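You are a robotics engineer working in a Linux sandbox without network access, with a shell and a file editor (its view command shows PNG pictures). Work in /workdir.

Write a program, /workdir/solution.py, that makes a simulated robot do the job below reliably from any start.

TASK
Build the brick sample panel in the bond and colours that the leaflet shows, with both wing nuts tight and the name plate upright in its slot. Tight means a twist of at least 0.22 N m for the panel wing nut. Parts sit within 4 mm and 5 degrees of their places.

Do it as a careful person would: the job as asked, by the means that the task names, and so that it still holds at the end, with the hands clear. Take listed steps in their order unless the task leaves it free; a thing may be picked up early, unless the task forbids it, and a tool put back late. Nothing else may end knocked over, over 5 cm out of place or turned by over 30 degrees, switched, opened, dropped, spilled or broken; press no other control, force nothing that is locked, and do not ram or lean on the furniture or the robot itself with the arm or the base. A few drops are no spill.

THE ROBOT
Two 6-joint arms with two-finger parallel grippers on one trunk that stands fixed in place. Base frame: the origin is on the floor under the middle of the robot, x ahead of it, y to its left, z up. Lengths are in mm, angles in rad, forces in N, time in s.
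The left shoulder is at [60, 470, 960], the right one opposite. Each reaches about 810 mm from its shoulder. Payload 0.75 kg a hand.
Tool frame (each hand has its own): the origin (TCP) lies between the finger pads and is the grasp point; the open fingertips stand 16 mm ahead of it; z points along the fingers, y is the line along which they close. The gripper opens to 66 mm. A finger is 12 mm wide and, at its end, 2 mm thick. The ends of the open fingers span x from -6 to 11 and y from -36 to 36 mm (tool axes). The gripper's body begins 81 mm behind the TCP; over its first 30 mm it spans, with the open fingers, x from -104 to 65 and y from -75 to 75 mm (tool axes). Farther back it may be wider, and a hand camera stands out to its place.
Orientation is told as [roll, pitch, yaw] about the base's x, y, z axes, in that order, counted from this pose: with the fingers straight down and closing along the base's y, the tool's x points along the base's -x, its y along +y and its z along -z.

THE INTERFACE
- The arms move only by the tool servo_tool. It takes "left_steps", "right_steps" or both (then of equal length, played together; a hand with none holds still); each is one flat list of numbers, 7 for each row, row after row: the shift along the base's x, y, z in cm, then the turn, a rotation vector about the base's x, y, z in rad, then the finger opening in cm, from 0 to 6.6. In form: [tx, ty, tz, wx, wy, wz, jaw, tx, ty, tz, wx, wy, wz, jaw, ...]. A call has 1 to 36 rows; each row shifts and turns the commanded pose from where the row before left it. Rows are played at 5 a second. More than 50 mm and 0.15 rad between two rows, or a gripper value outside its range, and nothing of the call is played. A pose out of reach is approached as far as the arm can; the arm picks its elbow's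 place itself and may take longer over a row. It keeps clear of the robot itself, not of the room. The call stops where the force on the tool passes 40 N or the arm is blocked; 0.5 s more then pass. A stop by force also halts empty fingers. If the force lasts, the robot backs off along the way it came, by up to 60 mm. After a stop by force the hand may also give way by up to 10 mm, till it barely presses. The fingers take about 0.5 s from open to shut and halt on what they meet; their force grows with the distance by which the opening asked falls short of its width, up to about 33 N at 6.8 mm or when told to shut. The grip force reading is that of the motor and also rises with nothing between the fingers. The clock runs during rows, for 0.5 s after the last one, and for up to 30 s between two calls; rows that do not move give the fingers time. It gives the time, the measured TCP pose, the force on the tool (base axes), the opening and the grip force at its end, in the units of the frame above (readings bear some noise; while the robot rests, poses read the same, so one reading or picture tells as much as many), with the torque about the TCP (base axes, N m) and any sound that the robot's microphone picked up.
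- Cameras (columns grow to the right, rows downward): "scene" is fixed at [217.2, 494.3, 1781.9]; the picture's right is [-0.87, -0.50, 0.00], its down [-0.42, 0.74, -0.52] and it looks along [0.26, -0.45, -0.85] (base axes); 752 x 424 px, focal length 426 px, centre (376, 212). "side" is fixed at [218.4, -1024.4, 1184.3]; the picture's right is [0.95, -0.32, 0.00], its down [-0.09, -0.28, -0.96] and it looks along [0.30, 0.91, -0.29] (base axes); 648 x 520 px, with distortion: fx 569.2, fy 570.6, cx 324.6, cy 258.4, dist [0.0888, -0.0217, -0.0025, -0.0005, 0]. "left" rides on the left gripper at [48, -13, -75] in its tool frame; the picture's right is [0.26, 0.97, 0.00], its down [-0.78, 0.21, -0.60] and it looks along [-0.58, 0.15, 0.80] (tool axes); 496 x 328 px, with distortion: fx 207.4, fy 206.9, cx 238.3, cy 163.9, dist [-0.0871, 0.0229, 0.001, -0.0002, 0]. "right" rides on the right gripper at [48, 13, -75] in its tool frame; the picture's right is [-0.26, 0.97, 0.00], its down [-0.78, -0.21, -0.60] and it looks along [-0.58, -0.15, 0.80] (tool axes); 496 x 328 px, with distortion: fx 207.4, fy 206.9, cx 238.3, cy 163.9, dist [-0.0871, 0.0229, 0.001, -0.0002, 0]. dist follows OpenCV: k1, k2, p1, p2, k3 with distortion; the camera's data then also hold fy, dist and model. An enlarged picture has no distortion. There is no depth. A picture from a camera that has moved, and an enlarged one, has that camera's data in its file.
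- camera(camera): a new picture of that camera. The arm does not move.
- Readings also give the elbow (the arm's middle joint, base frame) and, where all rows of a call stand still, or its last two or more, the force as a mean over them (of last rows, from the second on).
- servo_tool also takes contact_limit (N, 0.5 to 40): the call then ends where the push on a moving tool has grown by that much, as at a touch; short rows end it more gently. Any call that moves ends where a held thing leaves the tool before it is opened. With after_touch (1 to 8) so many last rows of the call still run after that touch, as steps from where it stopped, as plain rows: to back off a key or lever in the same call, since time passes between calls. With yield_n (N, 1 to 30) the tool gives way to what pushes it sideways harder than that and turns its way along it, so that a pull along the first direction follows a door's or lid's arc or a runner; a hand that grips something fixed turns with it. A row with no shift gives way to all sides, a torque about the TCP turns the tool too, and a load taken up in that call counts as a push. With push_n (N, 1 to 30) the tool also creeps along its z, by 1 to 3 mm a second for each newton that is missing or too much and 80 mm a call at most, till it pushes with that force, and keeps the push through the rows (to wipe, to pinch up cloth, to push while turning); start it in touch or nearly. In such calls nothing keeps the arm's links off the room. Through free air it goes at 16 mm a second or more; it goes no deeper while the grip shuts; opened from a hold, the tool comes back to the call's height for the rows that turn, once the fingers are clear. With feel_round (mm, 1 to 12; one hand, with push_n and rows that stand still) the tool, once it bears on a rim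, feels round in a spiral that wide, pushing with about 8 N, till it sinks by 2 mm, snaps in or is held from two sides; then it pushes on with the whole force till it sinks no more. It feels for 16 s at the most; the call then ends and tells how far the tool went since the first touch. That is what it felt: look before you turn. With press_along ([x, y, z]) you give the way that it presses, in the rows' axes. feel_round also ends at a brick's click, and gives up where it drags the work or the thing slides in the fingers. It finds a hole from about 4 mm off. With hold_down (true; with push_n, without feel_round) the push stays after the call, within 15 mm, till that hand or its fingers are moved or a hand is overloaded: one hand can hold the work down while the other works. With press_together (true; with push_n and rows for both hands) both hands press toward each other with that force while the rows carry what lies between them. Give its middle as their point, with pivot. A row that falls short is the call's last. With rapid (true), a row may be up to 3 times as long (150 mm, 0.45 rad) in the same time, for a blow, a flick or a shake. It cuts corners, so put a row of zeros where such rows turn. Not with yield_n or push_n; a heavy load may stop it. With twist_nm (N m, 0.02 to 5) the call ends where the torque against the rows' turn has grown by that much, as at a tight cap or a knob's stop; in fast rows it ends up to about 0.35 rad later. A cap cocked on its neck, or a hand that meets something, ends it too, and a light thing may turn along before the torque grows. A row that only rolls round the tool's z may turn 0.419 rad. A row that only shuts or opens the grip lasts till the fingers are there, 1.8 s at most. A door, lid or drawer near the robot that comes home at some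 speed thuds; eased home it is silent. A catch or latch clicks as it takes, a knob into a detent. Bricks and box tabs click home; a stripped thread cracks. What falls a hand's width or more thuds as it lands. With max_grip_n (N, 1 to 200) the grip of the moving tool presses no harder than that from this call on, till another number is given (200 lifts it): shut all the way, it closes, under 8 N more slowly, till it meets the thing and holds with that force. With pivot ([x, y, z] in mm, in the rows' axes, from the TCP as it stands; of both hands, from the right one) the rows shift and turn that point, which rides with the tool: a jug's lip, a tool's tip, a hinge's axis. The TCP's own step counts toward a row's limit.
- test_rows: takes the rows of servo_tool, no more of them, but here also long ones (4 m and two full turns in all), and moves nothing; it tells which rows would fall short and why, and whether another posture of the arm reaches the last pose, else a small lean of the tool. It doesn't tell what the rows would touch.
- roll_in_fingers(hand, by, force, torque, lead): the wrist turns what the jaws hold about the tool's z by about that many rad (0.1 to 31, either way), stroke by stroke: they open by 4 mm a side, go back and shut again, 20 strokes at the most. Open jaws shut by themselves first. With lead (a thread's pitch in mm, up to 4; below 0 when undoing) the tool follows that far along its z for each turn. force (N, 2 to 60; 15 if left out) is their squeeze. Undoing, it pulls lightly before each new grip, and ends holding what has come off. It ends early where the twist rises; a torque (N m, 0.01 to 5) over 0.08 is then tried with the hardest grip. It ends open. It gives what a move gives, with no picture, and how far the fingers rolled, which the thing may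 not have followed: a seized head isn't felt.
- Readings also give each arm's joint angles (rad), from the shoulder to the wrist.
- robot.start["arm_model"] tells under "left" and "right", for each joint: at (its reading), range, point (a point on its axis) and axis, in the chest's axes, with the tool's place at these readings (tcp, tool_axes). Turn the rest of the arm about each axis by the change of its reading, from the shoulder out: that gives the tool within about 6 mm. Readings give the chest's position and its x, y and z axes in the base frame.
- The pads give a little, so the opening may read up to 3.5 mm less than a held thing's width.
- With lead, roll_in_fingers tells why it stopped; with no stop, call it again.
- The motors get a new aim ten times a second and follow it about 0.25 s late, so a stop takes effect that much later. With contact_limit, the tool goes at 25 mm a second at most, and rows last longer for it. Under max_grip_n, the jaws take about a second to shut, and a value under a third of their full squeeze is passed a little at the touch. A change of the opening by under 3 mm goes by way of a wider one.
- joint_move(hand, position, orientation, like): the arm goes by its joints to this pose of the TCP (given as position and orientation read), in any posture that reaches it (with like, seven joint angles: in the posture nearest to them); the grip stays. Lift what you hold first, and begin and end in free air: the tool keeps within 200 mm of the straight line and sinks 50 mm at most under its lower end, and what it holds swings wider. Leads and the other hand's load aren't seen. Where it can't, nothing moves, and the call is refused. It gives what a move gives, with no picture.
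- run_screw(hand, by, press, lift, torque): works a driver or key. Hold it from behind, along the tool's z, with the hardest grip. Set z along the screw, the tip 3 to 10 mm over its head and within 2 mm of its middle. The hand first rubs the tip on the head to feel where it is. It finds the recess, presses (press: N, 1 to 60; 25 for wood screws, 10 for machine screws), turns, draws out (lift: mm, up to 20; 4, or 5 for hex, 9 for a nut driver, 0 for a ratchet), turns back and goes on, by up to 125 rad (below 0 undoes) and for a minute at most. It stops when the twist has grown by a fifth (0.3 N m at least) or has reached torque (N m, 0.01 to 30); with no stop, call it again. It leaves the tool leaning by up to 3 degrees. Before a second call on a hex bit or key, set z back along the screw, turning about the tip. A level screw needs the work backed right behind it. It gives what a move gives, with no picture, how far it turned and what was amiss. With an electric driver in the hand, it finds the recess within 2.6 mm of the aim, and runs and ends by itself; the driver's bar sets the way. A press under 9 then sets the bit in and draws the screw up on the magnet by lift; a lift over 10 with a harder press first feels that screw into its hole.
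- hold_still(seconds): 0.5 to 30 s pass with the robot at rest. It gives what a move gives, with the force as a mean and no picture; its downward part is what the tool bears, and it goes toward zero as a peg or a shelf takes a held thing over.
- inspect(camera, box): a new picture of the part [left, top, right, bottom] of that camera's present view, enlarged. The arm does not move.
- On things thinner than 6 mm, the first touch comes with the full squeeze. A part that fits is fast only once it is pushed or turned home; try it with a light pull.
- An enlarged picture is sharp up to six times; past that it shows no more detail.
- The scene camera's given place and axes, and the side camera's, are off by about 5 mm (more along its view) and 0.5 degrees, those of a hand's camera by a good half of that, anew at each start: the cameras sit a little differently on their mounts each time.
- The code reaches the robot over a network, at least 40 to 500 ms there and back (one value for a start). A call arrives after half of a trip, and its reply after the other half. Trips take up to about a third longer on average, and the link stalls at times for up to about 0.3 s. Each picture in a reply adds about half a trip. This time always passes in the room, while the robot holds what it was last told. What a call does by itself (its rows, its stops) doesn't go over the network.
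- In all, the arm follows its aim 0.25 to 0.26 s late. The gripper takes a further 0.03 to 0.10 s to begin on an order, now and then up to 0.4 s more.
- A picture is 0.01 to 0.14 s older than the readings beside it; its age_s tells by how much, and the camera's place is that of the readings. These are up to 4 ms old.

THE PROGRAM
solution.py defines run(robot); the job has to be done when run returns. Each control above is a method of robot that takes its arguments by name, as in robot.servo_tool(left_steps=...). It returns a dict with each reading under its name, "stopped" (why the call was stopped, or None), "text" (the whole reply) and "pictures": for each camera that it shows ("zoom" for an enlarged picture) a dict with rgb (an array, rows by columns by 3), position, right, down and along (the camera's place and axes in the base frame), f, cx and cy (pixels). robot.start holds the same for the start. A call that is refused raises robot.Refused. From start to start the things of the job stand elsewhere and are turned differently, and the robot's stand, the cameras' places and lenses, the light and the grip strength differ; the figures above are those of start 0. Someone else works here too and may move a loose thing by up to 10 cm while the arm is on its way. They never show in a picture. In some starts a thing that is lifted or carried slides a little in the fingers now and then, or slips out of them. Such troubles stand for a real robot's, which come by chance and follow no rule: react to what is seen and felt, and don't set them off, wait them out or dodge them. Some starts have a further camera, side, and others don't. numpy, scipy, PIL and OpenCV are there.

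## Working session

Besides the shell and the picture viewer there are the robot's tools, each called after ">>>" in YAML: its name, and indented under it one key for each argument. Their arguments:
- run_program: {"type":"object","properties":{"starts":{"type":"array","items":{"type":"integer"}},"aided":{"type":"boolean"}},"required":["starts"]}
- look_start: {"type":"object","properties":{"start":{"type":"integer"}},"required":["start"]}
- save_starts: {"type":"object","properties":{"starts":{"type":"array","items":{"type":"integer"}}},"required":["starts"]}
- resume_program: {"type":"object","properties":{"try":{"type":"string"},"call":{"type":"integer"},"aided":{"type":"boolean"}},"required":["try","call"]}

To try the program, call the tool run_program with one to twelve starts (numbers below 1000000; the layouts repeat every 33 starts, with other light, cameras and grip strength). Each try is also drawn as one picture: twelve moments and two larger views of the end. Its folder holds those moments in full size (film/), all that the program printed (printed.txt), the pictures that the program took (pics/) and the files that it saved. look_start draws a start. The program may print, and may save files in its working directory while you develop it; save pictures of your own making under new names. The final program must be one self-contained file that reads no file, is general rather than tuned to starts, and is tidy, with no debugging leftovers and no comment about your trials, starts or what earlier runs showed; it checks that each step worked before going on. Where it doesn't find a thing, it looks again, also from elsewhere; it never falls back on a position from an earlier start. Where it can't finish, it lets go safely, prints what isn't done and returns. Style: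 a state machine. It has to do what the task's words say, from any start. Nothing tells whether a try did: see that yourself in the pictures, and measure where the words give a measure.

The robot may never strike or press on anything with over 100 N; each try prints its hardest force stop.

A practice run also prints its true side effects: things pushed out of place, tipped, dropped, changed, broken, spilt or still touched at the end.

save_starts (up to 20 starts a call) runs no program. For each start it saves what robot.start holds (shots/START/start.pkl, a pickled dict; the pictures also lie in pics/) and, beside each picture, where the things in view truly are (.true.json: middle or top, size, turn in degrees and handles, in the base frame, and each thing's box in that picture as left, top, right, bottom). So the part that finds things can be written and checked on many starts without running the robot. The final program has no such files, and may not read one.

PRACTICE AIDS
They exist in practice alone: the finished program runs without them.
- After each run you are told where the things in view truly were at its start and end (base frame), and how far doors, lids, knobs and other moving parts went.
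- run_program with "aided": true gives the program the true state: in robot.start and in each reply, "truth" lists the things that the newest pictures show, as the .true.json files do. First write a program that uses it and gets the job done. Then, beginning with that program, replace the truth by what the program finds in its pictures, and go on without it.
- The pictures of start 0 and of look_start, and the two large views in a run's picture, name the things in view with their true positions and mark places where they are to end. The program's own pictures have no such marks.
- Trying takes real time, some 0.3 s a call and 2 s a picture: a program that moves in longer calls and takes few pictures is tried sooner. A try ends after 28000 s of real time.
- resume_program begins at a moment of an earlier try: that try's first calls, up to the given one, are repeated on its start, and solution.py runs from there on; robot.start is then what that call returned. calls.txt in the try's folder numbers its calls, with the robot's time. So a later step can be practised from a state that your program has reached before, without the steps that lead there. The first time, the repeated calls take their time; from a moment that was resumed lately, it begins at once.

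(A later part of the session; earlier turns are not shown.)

```bash
cd /workdir; grep -nE "tighten| at -?[0-9]|height" runs/053*/log.txt | tail -n +60 | cut -c1-220; cat src/30_vision* src/35_search*
```

```text
863:#856 1442s height 0.57 lag 2.95 0.44
866:#857 1448s end at -45 None left [621.5 195.9 1033.0] q [0.18 0.65 1.33 -1.41 -1.10 1.15] F [-5.2 2.3 -0.5] M [0.14 0.05 0.16] gap 3.4 13.5
868:#859 1457s end at -45 None left [622.4 193.6 1034.6] q [0.18 0.65 1.32 -1.41 -1.09 1.16] F [-3.3 -0.5 -0.2] M [-0.05 0.17 0.15] gap 34.6 19.6
870:#861 1466s end at -45 None left [621.7 195.7 1032.2] q [0.18 0.65 1.34 -1.41 -1.09 1.14] F [-1.0 -1.9 0.9] M [-0.03 -0.02 0.13] gap 3.2 14.8
872:#863 1477s end at -45 None left [621.4 196.1 1033.2] q [0.18 0.65 1.33 -1.41 -1.09 1.16] F [-5.3 0.3 0.4] M [0.04 0.09 0.17] gap 35.7 22.2
874:#865 1487s end at -45 None left [621.3 195.3 1032.6] q [0.18 0.65 1.34 -1.41 -1.09 1.15] F [-3.4 -0.2 0.3] M [-0.03 -0.02 0.17] gap 3.4 13.7
876:#867 1497s end at -45 None left [621.7 195.2 1032.9] q [0.18 0.65 1.33 -1.41 -1.09 1.16] F [-4.1 -0.4 -0.4] M [-0.09 0.11 0.18] gap 35.7 22.6
878:#869 1507s end at -45 None left [621.6 195.5 1032.2] q [0.18 0.65 1.34 -1.41 -1.09 1.15] F [-1.8 -2.3 0.1] M [-0.01 -0.04 0.26] gap 3.6 14.1
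881:#873 1515s end at 12 stopped in row 7 (left hand): the torque grew by the amount asked; the commanded pose is now the measured one left [622.5 198.0 1033.4] q [0.55 0.43 1.71 0.55 -0.60 -0.43] F [3.6 -3.0 -1.7] M [-0
885:#875 1518s height -0.08 lag 12.7 0.24
887:#877 1521s tighten 115 55 0.16 left [622.3 202.4 1034.8] q [0.76 0.76 1.12 1.52 -1.28 -1.23] F [-0.4 1.5 0.6] M [-0.04 -0.03 0.70] gap 12.7 23.4
888:#878 1522s at 48 left [623.9 202.7 1034.3] q [0.74 0.68 1.29 1.43 -1.14 -1.13] F [8.1 -6.1 -2.0] M [-0.10 0.03 1.04] gap 17.6 23.2
892:#880 1523s height -0.96 lag -30.17 0.47
# Matching the models' edges to a picture
class View:
    """A picture with its lens. Normal coordinates are x / z and y / z in the camera's frame."""
    def __init__(self,picture):
        self.rgb=picture['rgb'].astype(np.float32); self.size=np.array(self.rgb.shape[1::-1])
        self.f=np.array([picture['f'],picture.get('fy',picture['f'])],float)
        self.centre=np.array([picture['cx'],picture['cy']],float)-0.5
        self.distortion=picture.get('dist')
        self.told=frame(axes(picture['along'],np.array(picture['down'])),picture['position'])
        self.low,self.high=(self.normal(np.array([[u,self.centre[1]],[self.centre[0],v]])).diagonal() for u,v in ((0,0),self.size))
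    def pixel(self,n):
        if self.distortion is not None:
            k1,k2,p1,p2,k3=self.distortion[:5]; x,y=n[...,0],n[...,1]; r=x*x+y*y; gain=1+r*(k1+r*(k2+r*k3))
            n=np.stack([x*gain+2*p1*x*y+p2*(r+2*x*x),y*gain+p1*(r+2*y*y)+2*p2*x*y],-1)
        return n*self.f+self.centre
    def normal(self,pixels):
        n=(pixels-self.centre)/self.f
        for _ in range(0 if self.distortion is None else 12): n=n+(pixels-self.pixel(n))/self.f
        return n
    def project(self,eye,points):
        X=(np.asarray(points,float)-eye[:3,3])@eye[:3,:3]
        return self.pixel(np.clip(X[...,:2]/np.maximum(X[...,2:],1e-3),-2,2))
    def rays(self,eye,pixels):
        n=self.normal(np.asarray(pixels,float)); return np.concatenate([n,np.ones(n.shape[:-1]+(1,))],-1)@eye[:3,:3].T
    def inside(self,pixels,margin=0): return ((pixels>=margin)&(pixels<=self.size-1-margin)).all(-1)
    def sample(self,pixels):
        count=pixels.size//2; grid=np.zeros((-(-max(count,1)//1024)*1024,2),np.float32); grid[:count]=pixels.reshape(-1,2)
        colours=cv2.remap(self.rgb,grid.reshape(-1,1024,2),None,cv2.INTER_LINEAR,borderMode=cv2.BORDER_REPLICATE)
        return colours.reshape(-1,3)[:count].reshape(pixels.shape[:-1]+(3,))

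def cast(scene,origin,rays):
    """For each ray into a scene of (shape, pose) pairs: the depth, the paint and the number of what it hits first."""
    depth=np.full(len(rays),np.inf,np.float32); paint=np.full(len(rays),PAINT['unknown']); owner=np.full(len(rays),-1)
    rays=rays.astype(np.float32)
    for number,(shape,T) in enumerate(scene):
        start=((origin-T[:3,3])@T[:3,:3]).astype(np.float32); local=rays@T[:3,:3].astype(np.float32); local[local==0]=1e-9
        t0,t1=(shape.low-start)/local,(shape.high-start)/local
        near_by=np.nonzero(np.maximum(np.minimum(t0,t1).max(1),0)<np.maximum(t0,t1).min(1))[0]
        if not len(near_by): continue
        planes=shape.planes.reshape(-1,4); slope=local[near_by]@planes[:,:3].T; slope[slope==0]=1e-9
        t=(-(planes[:,:3]@start+planes[:,3])/slope).reshape(len(near_by),-1,MOST_PLANES); slope=slope.reshape(t.shape)
        enter,leave=np.where(slope<0,t,-np.inf).max(2),np.where(slope>0,t,np.inf).min(2)
        enter[(enter>leave)|(enter<0)]=np.inf; first=enter.min(1); nearer=first<depth[near_by]; hit=near_by[nearer]
        depth[hit],paint[hit],owner[hit]=first[nearer],shape.paints[enter.argmin(1)[nearer]],number
    return depth,paint,owner

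def edges_in_view(view,eye,scene,wanted):
    """The wanted things' edges that face the camera, cut to the picture: their table rows and their ends in the camera's frame."""
    table=[]
    for number in wanted:
        shape,T=scene[number]; E,R=shape.edges,T[:3,:3].T
        table.append(np.column_stack([apply(T,E[:,:3]),apply(T,E[:,3:6]),E[:,6:9]@R,E[:,9:12]@R,E[:,12:],np.full(len(E),number),np.arange(len(E))]))
    table=np.vstack(table); A,B,face1,face2,radius=table[:,:3],table[:,3:6],table[:,6:9],table[:,9:12],table[:,12]
    to_eye=eye[:3,3]-A; across=unit(np.cross(B-A,to_eye)); ridge=unit(face1+face2)
    front1,front2,bar=(face1*to_eye).sum(1)>radius,(face2*to_eye).sum(1)>radius,(face1==face2).all(1)
    outline=across*np.where(bar,1,np.sign((across*ridge).sum(1)))[:,None]
    bulge=np.where((front1&front2&~bar)[:,None],ridge,outline)*radius[:,None]
    A,B=(A+bulge-eye[:3,3])@eye[:3,:3],(B+bulge-eye[:3,3])@eye[:3,:3]
    first,last=np.zeros(len(table)),np.ones(len(table))
    for wall in ([0,0,1,-15],[1,0,-view.low[0],0],[-1,0,view.high[0],0],[0,1,-view.low[1],0],[0,-1,view.high[1],0]):
        a,b=A@wall[:3]+wall[3],B@wall[:3]+wall[3]; t=a/np.where(a==b,1e-9,a-b)
        first=np.where(a<0,np.maximum(first,np.where(b<0,2,t)),first); last=np.where(b<0,np.minimum(last,t),last)
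    keep=(front1|front2|bar)&(last>first)&(table[:,13]>0)
    return table[keep],(A+(B-A)*first[:,None])[keep],(A+(B-A)*last[:,None])[keep]

class Pieces:
    """Short visible pieces of the wanted things' edges, with the paints that the models have on their two sides."""
    def __init__(self,view,eye,scene,wanted,length=12):
        table,A,B=edges_in_view(view,eye,scene,wanted)
        a,b=A[:,:2]/A[:,2:],B[:,:2]/B[:,2:]; size=norm(b-a)*view.f[0]
        count=np.where(size>1.5,np.maximum(1,np.round(size/length)),0).astype(int); e=np.repeat(np.arange(len(table)),count)
        along=(np.arange(len(e))-np.repeat(np.cumsum(count)-count,count)+0.5)/count[e]
        middle=a[e]+(b-a)[e]*along[:,None]; half=(b-a)[e]/count[e,None]*0.4; z=1/((1-along)/A[e,2]+along/B[e,2])
        across=unit(np.column_stack([-half[:,1],half[:,0]])); aside=2*across/view.f[0]
        probes=np.stack([middle-half,middle+half,middle-aside,middle+aside]).reshape(-1,2)
        depth,paint,owner=(found.reshape(4,-1) for found in cast(scene,eye[:3,3],np.column_stack([probes,np.ones(len(probes))])@eye[:3,:3].T))
        slack=2+np.abs(z*z*(1/B[e,2]-1/A[e,2]))/count[e]*0.5+0.01*z; foreign=owner[2:]!=table[e,16]
        sides=np.where(table[e,14:15]>=0,table[e,14:16],paint[2:].T).astype(int)
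        keep=(depth[:2]>z-slack).all(0)&view.inside(view.pixel(middle),3)&~(sides==PAINT['black']).all(1)
        keep&=~(foreign&((paint[2:]==PAINT['black'])|(depth[2:]<0.9*z-slack-12))).any(0)
        self.view,self.eye,self.middle,self.half,self.across,self.sides=view,eye,middle[keep],half[keep],across[keep],sides[keep]
        self.depth,self.owner,self.edge=z[keep],table[e,16][keep].astype(int),table[e,17][keep].astype(int)
        self.weight=(table[e,13]*np.minimum(1,size[e]/count[e]/length)**0.5)[keep]
        self.points=apply(eye,np.column_stack([self.middle,np.ones(len(self.depth))])*self.depth[:,None])
    def __len__(self): return len(self.depth)
    def response(self,centre=np.zeros(3)):
        """By how many pixels each piece moves across itself for a small shift and turn about centre."""
        push=np.column_stack([self.across,-(self.across*self.middle).sum(1)])*self.view.f[0]/self.depth[:,None]@self.eye[:3,:3].T
        return np.hstack([push,np.cross(self.points-centre,push)])
    def steps(self,reach,count):
        """The best fitting steps in colour across each piece: their offsets in pixels and their merits."""
        view=self.view; offsets=np.arange(-reach-4,reach+5)
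        across=offsets[:,None,None]*self.across[:,None,None]/view.f[0]
        pixels=view.pixel(self.middle[:,None,None]+across+np.linspace(-1,1,5)[:,None]*self.half[:,None,None])
        profile=view.sample(pixels).mean(2); slope=gaussian_filter1d(profile,0.9,axis=1,order=1); level=gaussian_filter1d(profile,4,axis=1)+15
        light=(slope*unit(level)).sum(-1); strength=np.sqrt(light**2+9*norm(slope-light[...,None]*unit(level))**2)/norm(level)
        shades=tints(np.log(profile+10)); seen=shades[:,6:-2]-shades[:,2:-6]
        expected=tints(LOG_COLOURS[self.sides[:,1]]-LOG_COLOURS[self.sides[:,0]])
        unknown=(self.sides==PAINT['unknown']).any(1)&(self.sides!=PAINT['black']).all(1)
        sure=np.where(unknown,0,np.clip(norm(expected)/0.25-0.3,0,1))[:,None]
        fit=sure*np.clip(1.1*(unit(seen)*unit(expected)[:,None]).sum(-1)+0.2,0.03,1)+(1-sure)*0.6
        a,b,c=strength[:,3:-5],strength[:,4:-4],strength[:,5:-3]
        peak=(b>a)&(b>=c)&view.inside(pixels[:,4:-4,2],1)
        merit=peak*fit*b*b/(b*b+0.03**2)*(0.7+0.3*np.minimum(b/0.15,1))
        at=offsets[4:-4]+np.clip(0.5*(a-c)/np.minimum(a-2*b+c,-1e-9),-0.5,0.5); best=np.argsort(-merit,axis=1)[:,:count]
        return np.take_along_axis(at,best,1),np.take_along_axis(merit,best,1)

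def tints(log_colour):
    """A log colour as its brightness, which counts less, and two tints."""
    return np.stack([0.45*log_colour.mean(-1),log_colour[...,0]-log_colour[...,1],log_colour[...,1]-log_colour[...,2]],-1)
def matches(at,merit,moved=0.,width=0.9):
    """How well each piece lies on a step after it has moved."""
    return (merit*np.exp(-0.5*((at-np.asarray(moved)[...,None])/width)**2)).max(-1)
def fit(J,at,merit,weight,prior,widths,starts=1):
    """The x, unit normal about prior, that moves the pieces by J x onto steps, and its information matrix."""
    size=J.shape[1]; X=np.zeros((1,size))
    if starts>1:
        random=np.random.default_rng(0)
        X=np.vstack([X,prior+random.standard_normal((60*starts,size))*random.uniform(0.3,1.3,(60*starts,1))])
        reach=int(np.abs(at).max())+3; some=random.random(len(J))<250/len(J)
        table=matches(at[some],merit[some],np.arange(-reach,reach+1.)[:,None],widths[0]); table=(table-table.mean(0))*weight[some]
        score=table[np.clip(np.rint(X@J[some].T).astype(int)+reach,0,2*reach),np.arange(some.sum())].sum(1)
        X=X[np.r_[0,np.argsort(-score)[:starts-1]]]
    for width in widths:
        miss=at-(X@J.T)[:,:,None]; share=merit*np.exp(-0.5*(miss/width)**2); total=share.sum(2)
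        gain=weight/(total+0.12)/(width**2+0.3)/3
        information=(J.T*(total*gain)[:,None])@J+np.eye(size)
        X=X+np.linalg.solve(information,(((share*miss).sum(2)*gain)@J+prior-X)[...,None])[...,0]
    best=np.argmax(matches(at,merit,X@J.T,max(widths[-1],0.9))@weight-0.5*norm(X-prior)**2)
    return X[best],information[best]
def agreement(view,eye,scene,number,doubt):
    """How much a picture speaks for one thing of a scene that may move within its doubt, its mean match, and its pose then."""
    T=scene[number][1]; pieces=Pieces(view,eye,scene,[number])
    if len(pieces)<4: return 0.,0.,T
    J=pieces.response()@adjoint(T)*doubt; spread=np.percentile(norm(J),90); at,merit=pieces.steps(int(np.clip(2.5*spread+2,4,30)),5)
    x,_=fit(J,at,merit,pieces.weight,np.zeros(6),[2,1.5,1.2,0.9,0.8],6 if spread>1.5 else 1); move=x*doubt
    match=np.average(matches(at,merit,J@x),weights=pieces.weight)
    return (match-0.22)*pieces.weight.sum()-0.25*x@x,match,T@frame(rotation(move[3:]),move[:3])
# Searching a picture for a thing that rests somewhere on the table
GRID,TILE,LEVEL=2.5,130,4.
HUES=dict(table=(0,-0.01),buff=(0.03,0.07),brown=(0.15,0.02),red=(0.62,0.12),grey=(-0.09,-0.16),yellow=(0.08,0.3))
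class Search:
    """Tries models at all points of a grid between the corners low and high, by the picture's edges as they lie on level planes."""
    def __init__(self,view,eye,low,high):
        self.view,self.eye,self.low=view,eye,np.array(low,float); self.count=((np.array(high)-low)/GRID).astype(int)
        self.edges,self.evidence=functools.cache(self.edges),functools.lru_cache(100)(self.evidence)
    def edges(self,level):
        """The merit and the direction of the edges on one plane, and where the picture covers it."""
        x,y=np.mgrid[-40:self.count[0]+40:0.5,-40:self.count[1]+40:0.5]*GRID+self.low[:,None,None]
        pixels=self.view.project(self.eye,np.dstack([x,y,np.full_like(x,level*LEVEL)]))
        shades=cv2.GaussianBlur(tints(np.log(self.view.sample(pixels)+10))*np.float32([2.2,1.3,1.3]),(0,0),0.9)
        gx,gy=np.gradient(shades,axis=(0,1)); tensor=((gx+1j*gy)[::2,::2]**2).sum(-1); strength=np.abs(tensor)
        return strength/(strength+0.03**2),np.angle(tensor),self.view.inside(pixels[::2,::2],2)
    def evidence(self,level,direction):
        merit,angle,covered=self.edges(level)
        return np.pad((merit*np.maximum(0,np.cos(angle-direction*np.pi/12))**4-0.2)*covered,100).astype(np.float32)
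    def template(self,shape,pose):
        """The visible edge pieces of a model: their planes, doubled directions, offsets in grid steps and weights."""
        sight=pose[:3,3]-self.eye[:3,3]; eye=frame(axes(sight,EX+0.1*EY),self.eye[:3,3]); lens=blank_view(round(norm(sight)/1.3,-1))
        pieces=Pieces(lens,eye,[(shape,pose)],[0],16+shape.high[1]/20); level=np.rint(pieces.points[:,2]/LEVEL)
        rays=[np.column_stack([pieces.middle+k*pieces.half,np.ones(len(pieces))])@eye[:3,:3].T for k in (-1,1)]
        a,b=(eye[:2,3]+ray[:,:2]/ray[:,2:]*(level[:,None]*LEVEL-eye[2,3]) for ray in rays)
        direction=np.rint(np.arctan2(*(b-a).T)*-24/np.pi)%24; edges=shape.edges[pieces.edge]
        used=(pieces.points[:,2]<TABLE_Z+60)|(edges[:,2]==edges[:,5])
        return np.column_stack([level,direction,np.rint(((a+b)/2-pose[:2,3])/GRID)])[used].astype(int).tolist(),pieces.weight[used]
    def candidates(self,shape,poses,count):
        """The count best places of a model that may rest in these poses, each given as at the base frame's origin."""
        best,which=np.full(self.count,-np.inf,np.float32),np.zeros(self.count,int)
        spans=[np.linspace(0,n,-(-n//TILE)+1).astype(int) for n in self.count]
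        for (x0,x1),(y0,y1) in itertools.product(*(zip(ends,ends[1:]) for ends in spans)):
            for number,pose in enumerate(poses):
                score=np.zeros((x1-x0,y1-y0),np.float32)
                for (level,direction,dx,dy),weight in zip(*self.template(shape,self.placed(pose,(x0+x1)/2,(y0+y1)/2))):
                    cv2.scaleAdd(self.evidence(level,direction)[x0+dx+140:x1+dx+140,y0+dy+140:y1+dy+140],weight,score,score)
                which[x0:x1,y0:y1][score>best[x0:x1,y0:y1]]=number; best[x0:x1,y0:y1]=np.maximum(score,best[x0:x1,y0:y1])
        peaks=np.argwhere(best==cv2.dilate(best,np.ones((7,7)))); peaks=peaks[np.argsort(-best[tuple(peaks.T)])[:count]]
        return [self.placed(poses[which[x,y]],x,y) for x,y in peaks]
    def placed(self,pose,x,y): return shifted(pose,np.r_[self.low+np.array([x,y])*GRID,0])

@functools.lru_cache(4)
def blank_view(f): return View(dict(rgb=np.zeros((600,600,1)),f=f,cx=300,cy=300,along=EZ,down=EY,position=np.zeros(3)))
def hue_of(view,eye,scene,number):
    """The name of the hue by which a thing's main paint differs from the table round it; None if too little of either shows."""
    shape,T=scene[number]; random=np.random.default_rng(0); hues=[]
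    own=apply(T,random.uniform(shape.low,shape.high,(400,3))); around=np.r_[T[:2,3],TABLE_Z]+random.normal(0,(70,110,0),(400,3))
    for points,wanted in ((own,shape.paints[0]),(around,PAINT['table'])):
        pixels=view.project(eye,points); _,paint,owner=cast(scene,eye[:3,3],points-eye[:3,3])
        colours=view.sample(pixels[(paint==wanted)&view.inside(pixels)&((owner==number%len(scene))|(points is around))])
        if len(colours)<12: return None
        clear=colours[colours.max(1)<250]; hues.append(np.median(tints(np.log((clear if len(clear)>12 else colours)+10))[:,1:],0))
    return min(HUES,key=lambda name:norm(hues[0]-hues[1]-HUES[name]))
```

```bash
cd /workdir; cat src/40_world* src/50_hand*
```

```text
# What is known about the room
class Trouble(Exception):
    """A step did not work out."""

class Body:
    """A thing or a camera at an uncertain pose in its parent's frame, or in the base frame if it has no parent."""
    def __init__(self,world,kind,offset,doubt=None,parent=None):
        self.world,self.kind,self.offset,self.parent=world,kind,offset,parent
        self.slot=None if doubt is None else world.reserve(doubt); self.match=None
    @property
    def shape(self): return shape_of(self.kind)
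    @property
    def local(self):
        if self.slot is None: return self.offset
        error=self.world.mean[self.slot]; return self.offset@frame(rotation(error[3:]),error[:3])
    @property
    def pose(self): return self.local if self.parent is None else self.parent.pose@self.local
    def jacobian(self):
        J=np.zeros((6,len(self.world.mean))) if self.parent is None else self.parent.jacobian()
        if self.slot is not None: J[:,self.slot]=adjoint(self.pose)
        return J
    def put(self,pose,doubt,parent=None):
        """Takes the thing to be at this pose in the base frame, and to ride with parent from now on."""
        self.parent,self.offset=parent,pose if parent is None else inverse(parent.pose)@pose
        self.world.forget(self.slot,0,doubt)
    def loosen(self,doubt): self.world.forget(self.slot,1,doubt)

def doubt_of(shift,turn):
    """Standard deviations along and about a body's own axes, given in mm and degrees."""
    return np.r_[np.broadcast_to(shift,3),np.broadcast_to(turn,3)*DEG]
def lying(shift,turn,pose=np.eye(4)):
    """The doubt of a thing that rests on the table."""
    R=np.abs(pose[:3,:3].T@rz(yaw_of(pose))); return doubt_of(R@(shift,shift,0.15),R@(0.1,0.03,turn))

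class World:
    """The robot's last readings and a Kalman filter over the errors of the arms, the cameras and the things."""
    def __init__(self,robot):
        self.robot,self.readings,self.thuds=robot,robot.start,0
        self.mean,self.cov,self.things=np.zeros(0),np.zeros((0,0)),[]
        self.lenses={name:View(picture) for name,picture in robot.start['pictures'].items()}
        self.add('platform',np.eye(4),None); self.table,self.base=self.add('table',place(645,0,TABLE_Z),None),None
        self.hands={name:Hand(self,name) for name in SIDE}
        self.cameras={name:self.hands[name].camera if name in SIDE else Body(self,'camera',lens.told,doubt_of((5,5,8),0.5)) for name,lens in self.lenses.items()}
    def call(self,control,**arguments):
        reply=getattr(self.robot,control)(**arguments)
        if 'left_position' in reply: self.readings=reply
        self.thuds+='thud' in reply['text']
        dbg.called(self,control,arguments,reply)
        return reply
    def reserve(self,doubt):
        slot=slice(len(self.mean),len(self.mean)+len(doubt))
        self.mean,self.cov=np.pad(self.mean,(0,len(doubt))),np.pad(self.cov,(0,len(doubt)))
        self.forget(slot,0,doubt)
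        return slot
    def forget(self,slot,keep,doubt):
        self.mean[slot]*=keep; self.cov[slot]*=keep; self.cov[:,slot]*=keep; self.cov[slot,slot]+=np.diag(np.square(doubt))
    def add(self,kind,pose,doubt,parent=None):
        self.things.append(Body(self,kind,pose,doubt,parent)); return self.things[-1]
    def add_seen(self,kind,pose,name,view):
        """Adds a thing that was found on the table in a picture; its place errs as that camera's does."""
        thing=self.add(kind,pose,lying(2,min(8,120/shape_of(kind).high[1]),pose)); camera=self.cameras[name]
        response=Pieces(view,camera.pose,[(thing.shape,pose)],[0]).response(); free=np.kron(np.eye(2),pose[:3,:3].T)[:,[0,1,5]]
        carry=np.eye(len(self.mean)); carry[thing.slot]+=free@np.linalg.lstsq(response@adjoint(pose)@free,response@camera.jacobian(),rcond=1e-4)[0]
        self.cov=carry@self.cov@carry.T
        return thing
    def bodies(self): return self.things+[part for hand in self.hands.values() for part in hand.parts()]
    def scene(self): return [(body.shape,body.pose) for body in self.bodies()]
    def picture(self,name,at=None,span=None):
        """A camera's picture; given a point and a span in mm, it is enlarged to about that much around the point."""
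        lens,eye=self.lenses[name],self.cameras[name].pose
        zoom=1 if at is None else min(6,lens.size[1]*norm(at-eye[:3,3])/lens.f[1]/span)
        if zoom<1.2: return View(self.call('camera',camera=name)['pictures'][name])
        half=lens.size/zoom/2; middle=np.clip(lens.project(eye,at),half,lens.size-half)
        return View(self.call('inspect',camera=name,box=[int(v) for v in np.r_[middle-half,middle+half]])['pictures']['zoom'])
    def mosaic(self,corners,grain):
        """The scene camera's view of the space within these corners, pieced together from enlarged pictures, at grain mm a pixel."""
        lens,eye=self.lenses['scene'],self.cameras['scene'].pose; pixels=lens.project(eye,corners)
        low,high=np.clip([pixels.min(0),pixels.max(0)],0,lens.size).astype(int)
        zoom=np.clip(norm(np.mean(corners,0)-eye[:3,3])/lens.f[1]/grain,1,6); tile=(lens.size/zoom).astype(int)
        whole=View(dict(self.robot.start['pictures']['scene'],dist=None,rgb=np.zeros((*((high-low)*zoom).astype(int)[::-1],3)),
            f=lens.f[0]*zoom,fy=lens.f[0]*zoom,cx=(lens.centre[0]+0.5-low[0])*zoom,cy=(lens.centre[1]+0.5-low[1])*zoom))
        for corner in itertools.product(*(range(a,b,size-4) for a,b,size in zip(low,high,tile))):
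            corner=np.clip(np.array(corner)-2,0,lens.size-tile)
            part=View(self.call('inspect',camera='scene',box=[int(v) for v in np.r_[corner,corner+tile]])['pictures']['zoom'])
            scale=whole.f/part.f; warp=np.column_stack([np.diag(scale),whole.centre-scale*part.centre])
            cv2.warpAffine(part.rgb,warp,whole.size.tolist(),whole.rgb,cv2.INTER_LINEAR,cv2.BORDER_TRANSPARENT)
        return whole
    def look(self,name,at=None,span=None):
        view=self.picture(name,at,span); self.learn(name,view); return view
    def learn(self,name,view,only=None):
        """Corrects the filter by a picture and notes in each thing's match how well it lies on the picture's edges."""
        camera,bodies=self.cameras[name],self.bodies()
        for hand in self.hands.values(): hand.drift()
        for thing in self.things:
            if thing.slot is not None: thing.loosen(doubt_of(0.05,0.01))
        wanted=[i for i,body in enumerate(bodies) if (body in only if only else not body.kind.startswith('finger') or body.parent.free())]
        start,root=self.mean.copy(),np.linalg.cholesky(self.cov+1e-13*np.eye(len(self.mean))); x=np.zeros(len(start))
        quality,information=0.,None
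        for widths in (None,[2,1.5,1.2,1,0.8],[1.2,0.9,0.7,0.7]):
            pieces=Pieces(view,camera.pose,self.scene(),wanted)
            if len(pieces)<6: break
            response,J,eye=pieces.response(),np.zeros((len(pieces),len(x))),camera.jacobian()
            for i in set(pieces.owner): J[pieces.owner==i]=response[pieces.owner==i]@((bodies[i].jacobian()-eye)@root)
            if widths is None:
                spread=np.percentile(norm(J),90); at,merit=pieces.steps(int(np.clip(2.5*spread+3,6,50)),8)
                main=np.linalg.svd(J,full_matrices=False)[2][:18]
                step=fit(J@main.T,at,merit,pieces.weight,np.zeros(len(main)),[2.5,2.5,2,2,1.6,1.3,1],20 if spread>2.5 else 4)[0]@main
            else:
                at,merit=pieces.steps(6,3); step,information=fit(J,at,merit,pieces.weight,-x,widths)
            x=x+step; self.mean=start+root@x; match=matches(at,merit,J@step); quality=np.average(match,weights=pieces.weight)
        for thing in self.things: thing.match=None
        if information is None or quality<0.25: self.mean=start
        else:
            self.cov=root@np.linalg.solve(information,root.T); self.cov=(self.cov+self.cov.T)/2
            for i in set(pieces.owner):
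                own=pieces.owner==i
                if own.sum()>=6: bodies[i].match=np.average(match[own],weights=pieces.weight[own])
        dbg.learnt(self,name,view,start,quality,len(pieces),norm(x))
        return quality
    def locate(self,thing,poses,doubt,views):
        """Takes a thing to be near that pose which the pictures, given by their cameras' names, bear out best; the first is its own."""
        number,scene,scores=self.things.index(thing),self.scene(),[]
        for pose in poses:
            scene[number]=thing.shape,pose
            scores.append(sum(agreement(view,self.cameras[name].pose,scene,number,doubt)[0] for name,view in views.items()))
        if max(scores)>scores[0]+1.5: thing.put(poses[np.argmax(scores)],doubt,thing.parent); dbg.say('RELOCATED',np.argmax(scores),np.array(scores))
        else: thing.loosen(doubt)
        seen=[]
        for name,view in views.items(): self.learn(name,view); seen.append(thing.match or 0)
        thing.match=max(seen); dbg.say('located',thing.kind,np.array(seen)*10)
    def obstacles(self,ignore,berth=0.):
        """The planes of the solids of all things but these; the parts that are built in count as larger by the berth."""
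        def planes(thing): return thing.shape.bounds@inverse(thing.pose)-[0,0,0,berth*(thing.parent is self.base and thing is not self.table)]
        return np.vstack([planes(thing) for thing in self.things if thing not in ignore]).astype(np.float32)
# An arm with its gripper
ARM_DOUBT=DEG*np.r_[1.1,0.7,0.9,2.5,1.6,3.5,0.03,0.08,0.3,0.4,0.4,0.25,0.25,0.25]
POSTURE_DOUBT=DEG*np.array([0.07,0.09,0.11,0.2,0.2,0.25])
OPEN,SHOULDER_LIFTS=66.,11.9
DROOP=np.array([0,0.0029,0.0011,0.01,0.008,0.008])
SAG=np.array([0,0.006,0.005,0.025,0.012,0.02])
STICKING=np.array([0.0021,0.002,0.0015,0.0025,0.004,0.002])
STICKING_PER_NM=np.array([0,0.0018,0.0013,0.005,0.002,0])
JOINT_MARGIN=np.array([0,0.03,0.09,0.1,0.1,0.1])
LEVERS,TURN_COSTS=np.array([700,700,500,250,280,200]),np.array([600,600,450,270,270,250])
LIMBS=np.vstack([np.linspace([1,0,0],[0,1,0],5)[2:],np.linspace([0,1,0],[0,0,1],9)[1:]])
def room_between(balls,others):
    """The least distance between two sets of balls."""
    squares=(balls[:,:3]**2).sum(1)[:,None]+(others[:,:3]**2).sum(1)-2*balls[:,:3]@others[:,:3].T
    return (np.sqrt(np.abs(squares))-balls[:,3:]-others[:,3]).min()

class Hand:
    """Moves are given as true tool poses; the joints' errors and their friction are allowed for here."""
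    def __init__(self,world,name):
        self.world,self.name,self.side=world,name,SIDE[name]
        self.stand=Body(world,'stand',np.eye(4),doubt_of(1,0.08)); self.stand.offset=frame(p=shoulder(self.side))
        self.slot=world.reserve(np.r_[ARM_DOUBT,POSTURE_DOUBT])
        self.camera=Body(world,'camera',camera_mount(self.side),doubt_of(2.7,0.28),self)
        self.fingers=[Body(world,'finger '+sign,np.eye(4),None,self) for sign in '-+']; self.body=Body(world,'gripper',np.eye(4),None,self)
        self.load,self.jaw,self.aim,self.seen_at=0.,OPEN,self.q,self.q
        self.lag=np.tile([0.,1.,1.,1.],(6,1)); self.lag_cov=np.tile(np.diag([0.002,0.2,0.3,0.2])**2,(6,1,1)); self.known=None
    def reading(self,key): return self.world.readings[self.name+'_'+key]
    @property
    def q(self): return np.delete(np.array(self.reading('joint angles'),float),2)
    @property
    def wrist(self): return 1 if self.reading('joint angles')[5]>0 else -1
    @property
    def gap(self): return self.reading('finger_gap')
    @property
    def held(self): return next((thing for thing in self.world.things if thing.parent is self),None)
    def free(self): return self.held is None and abs(self.gap-self.jaw)<1
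    def error_terms(self,q):
        """The joints' errors are offsets, give under load, play and a part that changes with the posture."""
        torque=gravity(self.side,q,self.load)
        return np.hstack([np.eye(6),np.diag(torque-[0,7.5,3.8,0,0,0])[:,1:],np.diag(np.tanh(torque/0.05))[:,3:],np.eye(6)])
    def pose_at(self,q):
        return self.stand.pose@shifted(chain(self.side,q+self.error_terms(q)@self.world.mean[self.slot])[0],-shoulder(self.side))
    @property
    def pose(self):
        key=(self.world.readings['time'],self.load,self.world.mean[self.stand.slot.start:self.slot.stop].tobytes())
        if self.known is None or self.known[0]!=key: self.known=key,self.pose_at(self.q)
        return self.known[1]
    def jacobian(self):
        terms=self.error_terms(self.q); _,directions,points=chain(self.side,self.q+terms@self.world.mean[self.slot])
        J=self.stand.jacobian(); J[:,self.slot]=np.hstack([np.cross(points,directions),directions]).T@terms
        return J
    def drift(self):
        """Lets the part of the errors that changes with the posture fade after a move."""
        moved=np.abs(self.q-self.seen_at).max(); keep=np.exp(-moved/0.3); self.seen_at=self.q
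        self.world.forget(slice(self.slot.stop-6,self.slot.stop),keep,np.sqrt(POSTURE_DOUBT**2*(1-keep**2)+(0.04*DEG)**2*(moved>0)))
    def parts(self):
        for finger,k in zip(self.fingers,(-1,1)): finger.offset=frame(p=k*self.gap/2*EY)
        points=chain(self.side,self.q)[2]
        limbs=[Body(self.world,'limb',frame(axes(b-a,np.cross(b-a,EZ)+1e-6*EY),a)) for a,b in (points[1:3],points[2:4])]
        return self.fingers+[self.body]+limbs
    def joints_for(self,T):
        """The joint readings at which the tool is truly at T, or None if it cannot get there."""
        nominal=shifted(inverse(self.stand.pose)@T,shoulder(self.side)); exact=joint_angles(self.side,nominal,self.wrist)
        if np.isnan(exact).any(): return None
        q=exact-self.error_terms(exact)@self.world.mean[self.slot]; q=exact-self.error_terms(q)@self.world.mean[self.slot]
        return q if self.allows(q) else None
    def allows(self,q,margin=0): return (q>JOINT_LOW[self.wrist]+margin).all() and (q<JOINT_HIGH[self.wrist]-margin).all()
    def filling(self,gap=None,bare=False):
        """A function from the joint readings to balls (x, y, z, radius) that fill the arm and, unless bare, what it holds."""
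        held=None if bare else self.held; gap=self.gap if held is not None else self.jaw if gap is None else gap
        own=[self.body.shape.balls]+[finger.shape.balls+[0,k*gap/2,0,0] for finger,k in zip(self.fingers,(-1,1))]
        if held is not None: own.append(np.column_stack([apply(held.local,held.shape.balls[:,:3]),held.shape.balls[:,3]]))
        own=np.vstack(own); radii=np.r_[own[:,3],np.full(len(LIMBS),35)]; errors=self.error_terms(self.q)@self.world.mean[self.slot]
        def balls(q):
            T,_,points=chain(self.side,q+errors)
            return np.column_stack([np.vstack([apply(T,own[:,:3]),LIMBS@points[1:4]]),radii]).astype(np.float32)
        return balls
    def clearance(self,gap=None,ignore=(),alone=False,berth=0.):
        """A function from the joint readings to the room around the arm; alone leaves out the other arm and what is held."""
        planes,balls=self.world.obstacles([self.held,*ignore],berth),self.filling(gap,alone); other=self.other.filling()(self.other.q)
        normals,offsets=planes[:,:,:3].transpose(1,0,2).reshape(-1,3),planes[:,:,3].T.reshape(-1,1)
        def room(q):
            own=balls(q); outside=(normals@own[:,:3].T+offsets).reshape(MOST_PLANES,-1,len(own)).max(0)
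            return min((outside-own[:,3]).min(),np.inf if alone else room_between(own,other))
        return room
    def room_at(self,poses,gap,ignore=(),margin=1.,berth=0.):
        """The least room around the bare arm at these tool poses; -inf if one is not well within reach."""
        qs=[]
        for T in poses:
            q=self.joints_for(T)
            if q is None or not self.allows(q,margin*JOINT_MARGIN) or qs and np.abs(q-qs[-1]).max()>2: return -np.inf
            qs.append(q)
        return min(map(self.clearance(gap,ignore,True,berth),qs))
    @property
    def other(self): return self.world.hands['right' if self.side>0 else 'left']
    def lag_terms(self,q):
        """What makes a joint trail its aim: an offset, the arm's weight, the load and the friction."""
        own,loaded=gravity(self.side,q,0),gravity(self.side,q,self.load)
        return np.column_stack([np.ones(6),-DROOP*own,-SAG*(loaded-own),STICKING+STICKING_PER_NM*np.abs(loaded)])
    def friction(self,q):
        """How far each joint's aim must lead it: a part that holds the weight and a part for the direction."""
        terms=self.lag_terms(q)*self.lag; return terms[:,:3].sum(1),terms[:,3]
    def liftable(self,qs):
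        """Far out with a heavy load the shoulder holds but does not lift; the other joints make up for a little of that."""
        last=self.q
        for q in qs:
            if 0<last[1]-q[1]<0.08 and gravity(self.side,last,self.load)[1]>SHOULDER_LIFTS:
                wanted,q=chain(self.side,q)[0]@self.held.local,np.r_[q[0],last[1],q[2:]]
                for _ in range(3):
                    T,directions,points=chain(self.side,q); T=T@self.held.local
                    J=np.hstack([np.cross(directions,T[:3,3]-points),120*directions]).T*[1,0,1,1,1,1]
                    q=q+np.linalg.lstsq(J,difference(T,wanted)*np.repeat([1,120],3),rcond=None)[0]
                q[2]=max(q[2],JOINT_LOW[1][2])
            last=q
            yield q
    def aims(self,qs):
        """The aims that take the joints through these readings against their friction, and the joints' last directions."""
        aims,last,direction=[],self.q,None
        for q in qs:
            hold,stick=self.friction(q)
            if direction is None: direction=np.clip((self.aim-last-hold)/stick,-0.5,0.5)
            moving=np.abs(q-last)>0.0012; direction=np.where(moving,np.sign(q-last),direction)
            if not aims: aims.append(last+hold+0.8*direction*stick)
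            last=np.where(moving,q,last); aims.append(last+hold+direction*stick)
        return aims,direction
    def rows(self,aims,jaws):
        rows,A=[],chain(self.side,self.aim)[0]
        for aim,jaw in zip(aims,jaws):
            B=chain(self.side,aim)[0]; d=difference(A,B); count=int(max(1,np.ceil(norm(d[:3])/49.5),np.ceil(norm(d[3:])/0.149))); A=B
            rows+=[[float(v) for v in np.r_[d[:3]/10/count,d[3:]/count,np.clip(jaw,0,OPEN)/10]]]*count
        return rows
    def send(self,aims,jaws,**options):
        """Plays aims; returns why the robot stopped or fell short, or None."""
        rows=self.rows(aims,jaws); self.aim,self.jaw=aims[-1],jaws[-1]
        for first in range(0,len(rows),36):
            reply=self.world.call('servo_tool',**{self.name+'_steps':sum(rows[first:first+36],[])},**options)
            why=reply['stopped'] or next((key for key in reply if 'out of reach' in key),None)
            if why:
                self.take_over(); self.other.take_over()
                return why
        return None
    def play(self,qs,jaw=None,touch=False,landing=False,**options):
        """Takes the joints through these readings; unless the tool is to touch something, the result teaches the friction."""
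        start=self.q; aims,direction=self.aims(qs if landing else list(self.liftable(qs))); jaws=np.broadcast_to(self.jaw if jaw is None else jaw,len(qs))
        why=self.send(aims,np.r_[self.jaw if np.ndim(jaw) else jaws[0],jaws],**options)
        dbg.played(self,start,qs,direction,touch,why)
        if why and 'force' in why and not touch: raise Trouble(f'the {self.name} hand has met something')
        if not why and not touch: self.learn_friction(start,direction)
        return why
    def learn_friction(self,start,direction):
        terms=self.lag_terms(self.q); terms[:,3]*=direction; miss=self.aim-self.q-(terms*self.lag).sum(1)
        self.lag_cov+=np.diag([0.0004+0.001*min(1,np.abs(self.q-start).max()),0.005,0.01,0.01])**2
        for j in np.nonzero(np.abs(direction)==1)[0]:
            if abs(self.q[j]-start[j])>0.001 or miss[j]*direction[j]>0:
                P=self.lag_cov[j]; gain=P@terms[j]/(terms[j]@P@terms[j]+0.002**2)
                self.lag[j]+=gain*np.clip(miss[j],-0.012,0.012); self.lag_cov[j]=P-np.outer(gain,terms[j]@P)
    def path(self,poses,step=30,turn=0.12):
        """Joint readings along straight lines through these poses."""
        qs,A=[self.q],self.pose
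        for B in poses:
            for T in between(A,B,step,turn):
                q=self.joints_for(T)
                if q is None or np.abs(q-qs[-1]).max()>1.5: raise Trouble(f'the {self.name} hand cannot reach a pose')
                qs+=list(np.linspace(qs[-1],q,int(np.abs(q-qs[-1]).max()/0.2)+2)[1:])
            A=B
        return qs[1:]
    def move(self,*poses,step=30,turn=0.12,**options): return self.play(self.path(poses,step,turn),**options)
    def sweep(self,corners,step):
        """Rows along straight lines in joint space, with a soft start and end."""
        marks=[0.]
        for a,b in zip(corners,corners[1:]):
            shift,turn=2*norm(difference(chain(self.side,0.75*a+0.25*b)[0],chain(self.side,0.25*a+0.75*b)[0]).reshape(2,3))
            marks.append(marks[-1]+max(np.abs(b-a).max()/0.17,shift/step,turn/0.135,1e-3))
        t=np.cumsum(np.r_[0.5,np.ones(int(marks[-1])),0.5]); t*=marks[-1]/t[-1]
        return list(np.column_stack([np.interp(t,marks,angles) for angles in np.array(corners).T]))
    def waypoints(self,start,goal):
        """Postures beside both ends, and then along the direct way with the tool raised, drawn back or moved toward its home."""
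        for q,x,y,z,size in itertools.product((start,goal),(-1,0),(-1,0,1),(0,1),(45,120)):
            if x or y or z: yield self.joints_for(shifted(self.pose_at(q),size*np.array([x,y,z])))
        random=np.random.default_rng(1)
        while True:
            T=self.pose_at(start+(goal-start)*np.clip(random.uniform(-0.4,1.4),0,1)); size=25+330*random.random()**2
            shift=random.uniform([-0.9,-0.6,-0.2],[0.3,0.6,1])*size+random.choice([0,0,random.random()])*(home(self)-T)[:3,3]
            yield self.joints_for(shifted(T,shift) if random.random()<0.85 else back(T,size))
    def route(self,goal,gap=None,ignore=()):
        """The corners of a short clear way to these joint readings, or None. Near its ends it may be as tight as they are."""
        room=self.clearance(gap,ignore); ends=[(chain(self.side,q)[0][:3,3],room(q)) for q in (self.q,goal)]
        def spare(q):
            here=chain(self.side,q)[0][:3,3]
            return room(q)-min(22,*(tight-2+0.15*math.dist(here,tip) for tip,tight in ends))
        def clear(a,b):
            length,unseen=np.abs(b-a)@LEVERS,[(0.,1.)]
            for low,high in unseen:
                if (high-low)*length>10:
                    middle=(low+high)/2; left=spare(a+(b-a)*middle); sure=(left+2)/length
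                    if left<0: return False
                    unseen+=[(low,middle-sure),(middle+sure,high)]
            return True
        if clear(self.q,goal): return [self.q,goal]
        nodes,checked,waypoints=[self.q,goal],{(0,1):False},self.waypoints(self.q,goal)
        for count in (60,200):
            nodes+=[q for q in itertools.islice(waypoints,count) if q is not None and spare(q)>0]
            costs=cdist(nodes*TURN_COSTS[None],nodes*TURN_COSTS[None])+60
            for leg in (leg for leg in checked if not checked[leg]): costs[leg]=costs[leg[::-1]]=0
            for _ in range(5*count):
                before,way=dijkstra(costs,indices=1,return_predecessors=True)[1],[0]
                if before[0]<0: break
                while way[-1]!=1: way.append(before[way[-1]])
                for leg in zip(way,way[1:]):
                    if leg not in checked: checked[leg]=clear(nodes[leg[0]],nodes[leg[1]])
                    if not checked[leg]:
                        costs[leg]=costs[leg[::-1]]=0; break
                else: return [nodes[number] for number in way]
        return None
    def travel(self,T,jaw=None,step=45,ignore=()):
        """Goes to a pose by a clear way; if there is none, the other hand, unless it holds something, goes home first."""
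        goal=self.joints_for(T)
        if goal is None: raise Trouble(f'the {self.name} hand cannot reach a pose')
        corners=self.route(goal,jaw,ignore)
        if corners is None and self.other.held is None and not at_home(self.other):
            self.other.follow(self.other.route(self.other.joints_for(home(self.other))),None,step); corners=self.route(goal,jaw,ignore)
        self.follow(corners,jaw,step)
    def follow(self,corners,jaw,step):
        if corners is None: raise Trouble(f'the {self.name} hand finds no clear way')
        why=self.play(self.sweep(corners,step),jaw)
        if why: raise Trouble(why)
        if self.load>0.1: self.come_to_rest()
        elif norm(self.pose[:3,3]-self.pose_at(corners[-1])[:3,3])>9: dbg.say('RESYNC',self.name); self.take_over(); self.play(corners[-1:])
    def come_to_rest(self):
        for _ in range(5):
            before=self.pose[:3,3]; self.world.call('hold_still',seconds=0.5)
            if norm(self.pose[:3,3]-before)<1: return
    def settle(self,target,points=((0,0,0),),tolerance=1.,tries=4):
        """Corrects the tool till these points of its frame lie within tolerance of where the target pose has them."""
        for _ in range(tries):
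            if (np.abs(apply(self.pose,points)-apply(target,points))<=tolerance).all(): return True
            self.move(target)
        return (np.abs(apply(self.pose,points)-apply(target,points))<=tolerance).all()
    def grip(self,jaw,rows=1,**options): return self.send([self.aim]*rows,[jaw]*rows,**options)
    def take_over(self):
        """Makes the robot's commanded pose known, by a joint move to the aims that hold the tool where it is."""
        self.aim=self.q+self.friction(self.q)[0]; T=chain(self.side,self.aim)[0]; angles=Rotation.from_matrix(T[:3,:3]@DOWN).as_euler('xyz')
        try: self.world.call('joint_move',hand=self.name,position=T[:3,3].tolist(),orientation=angles.tolist(),like=np.insert(self.aim,2,0).tolist())
        except self.world.robot.Refused: self.aim=self.q
```

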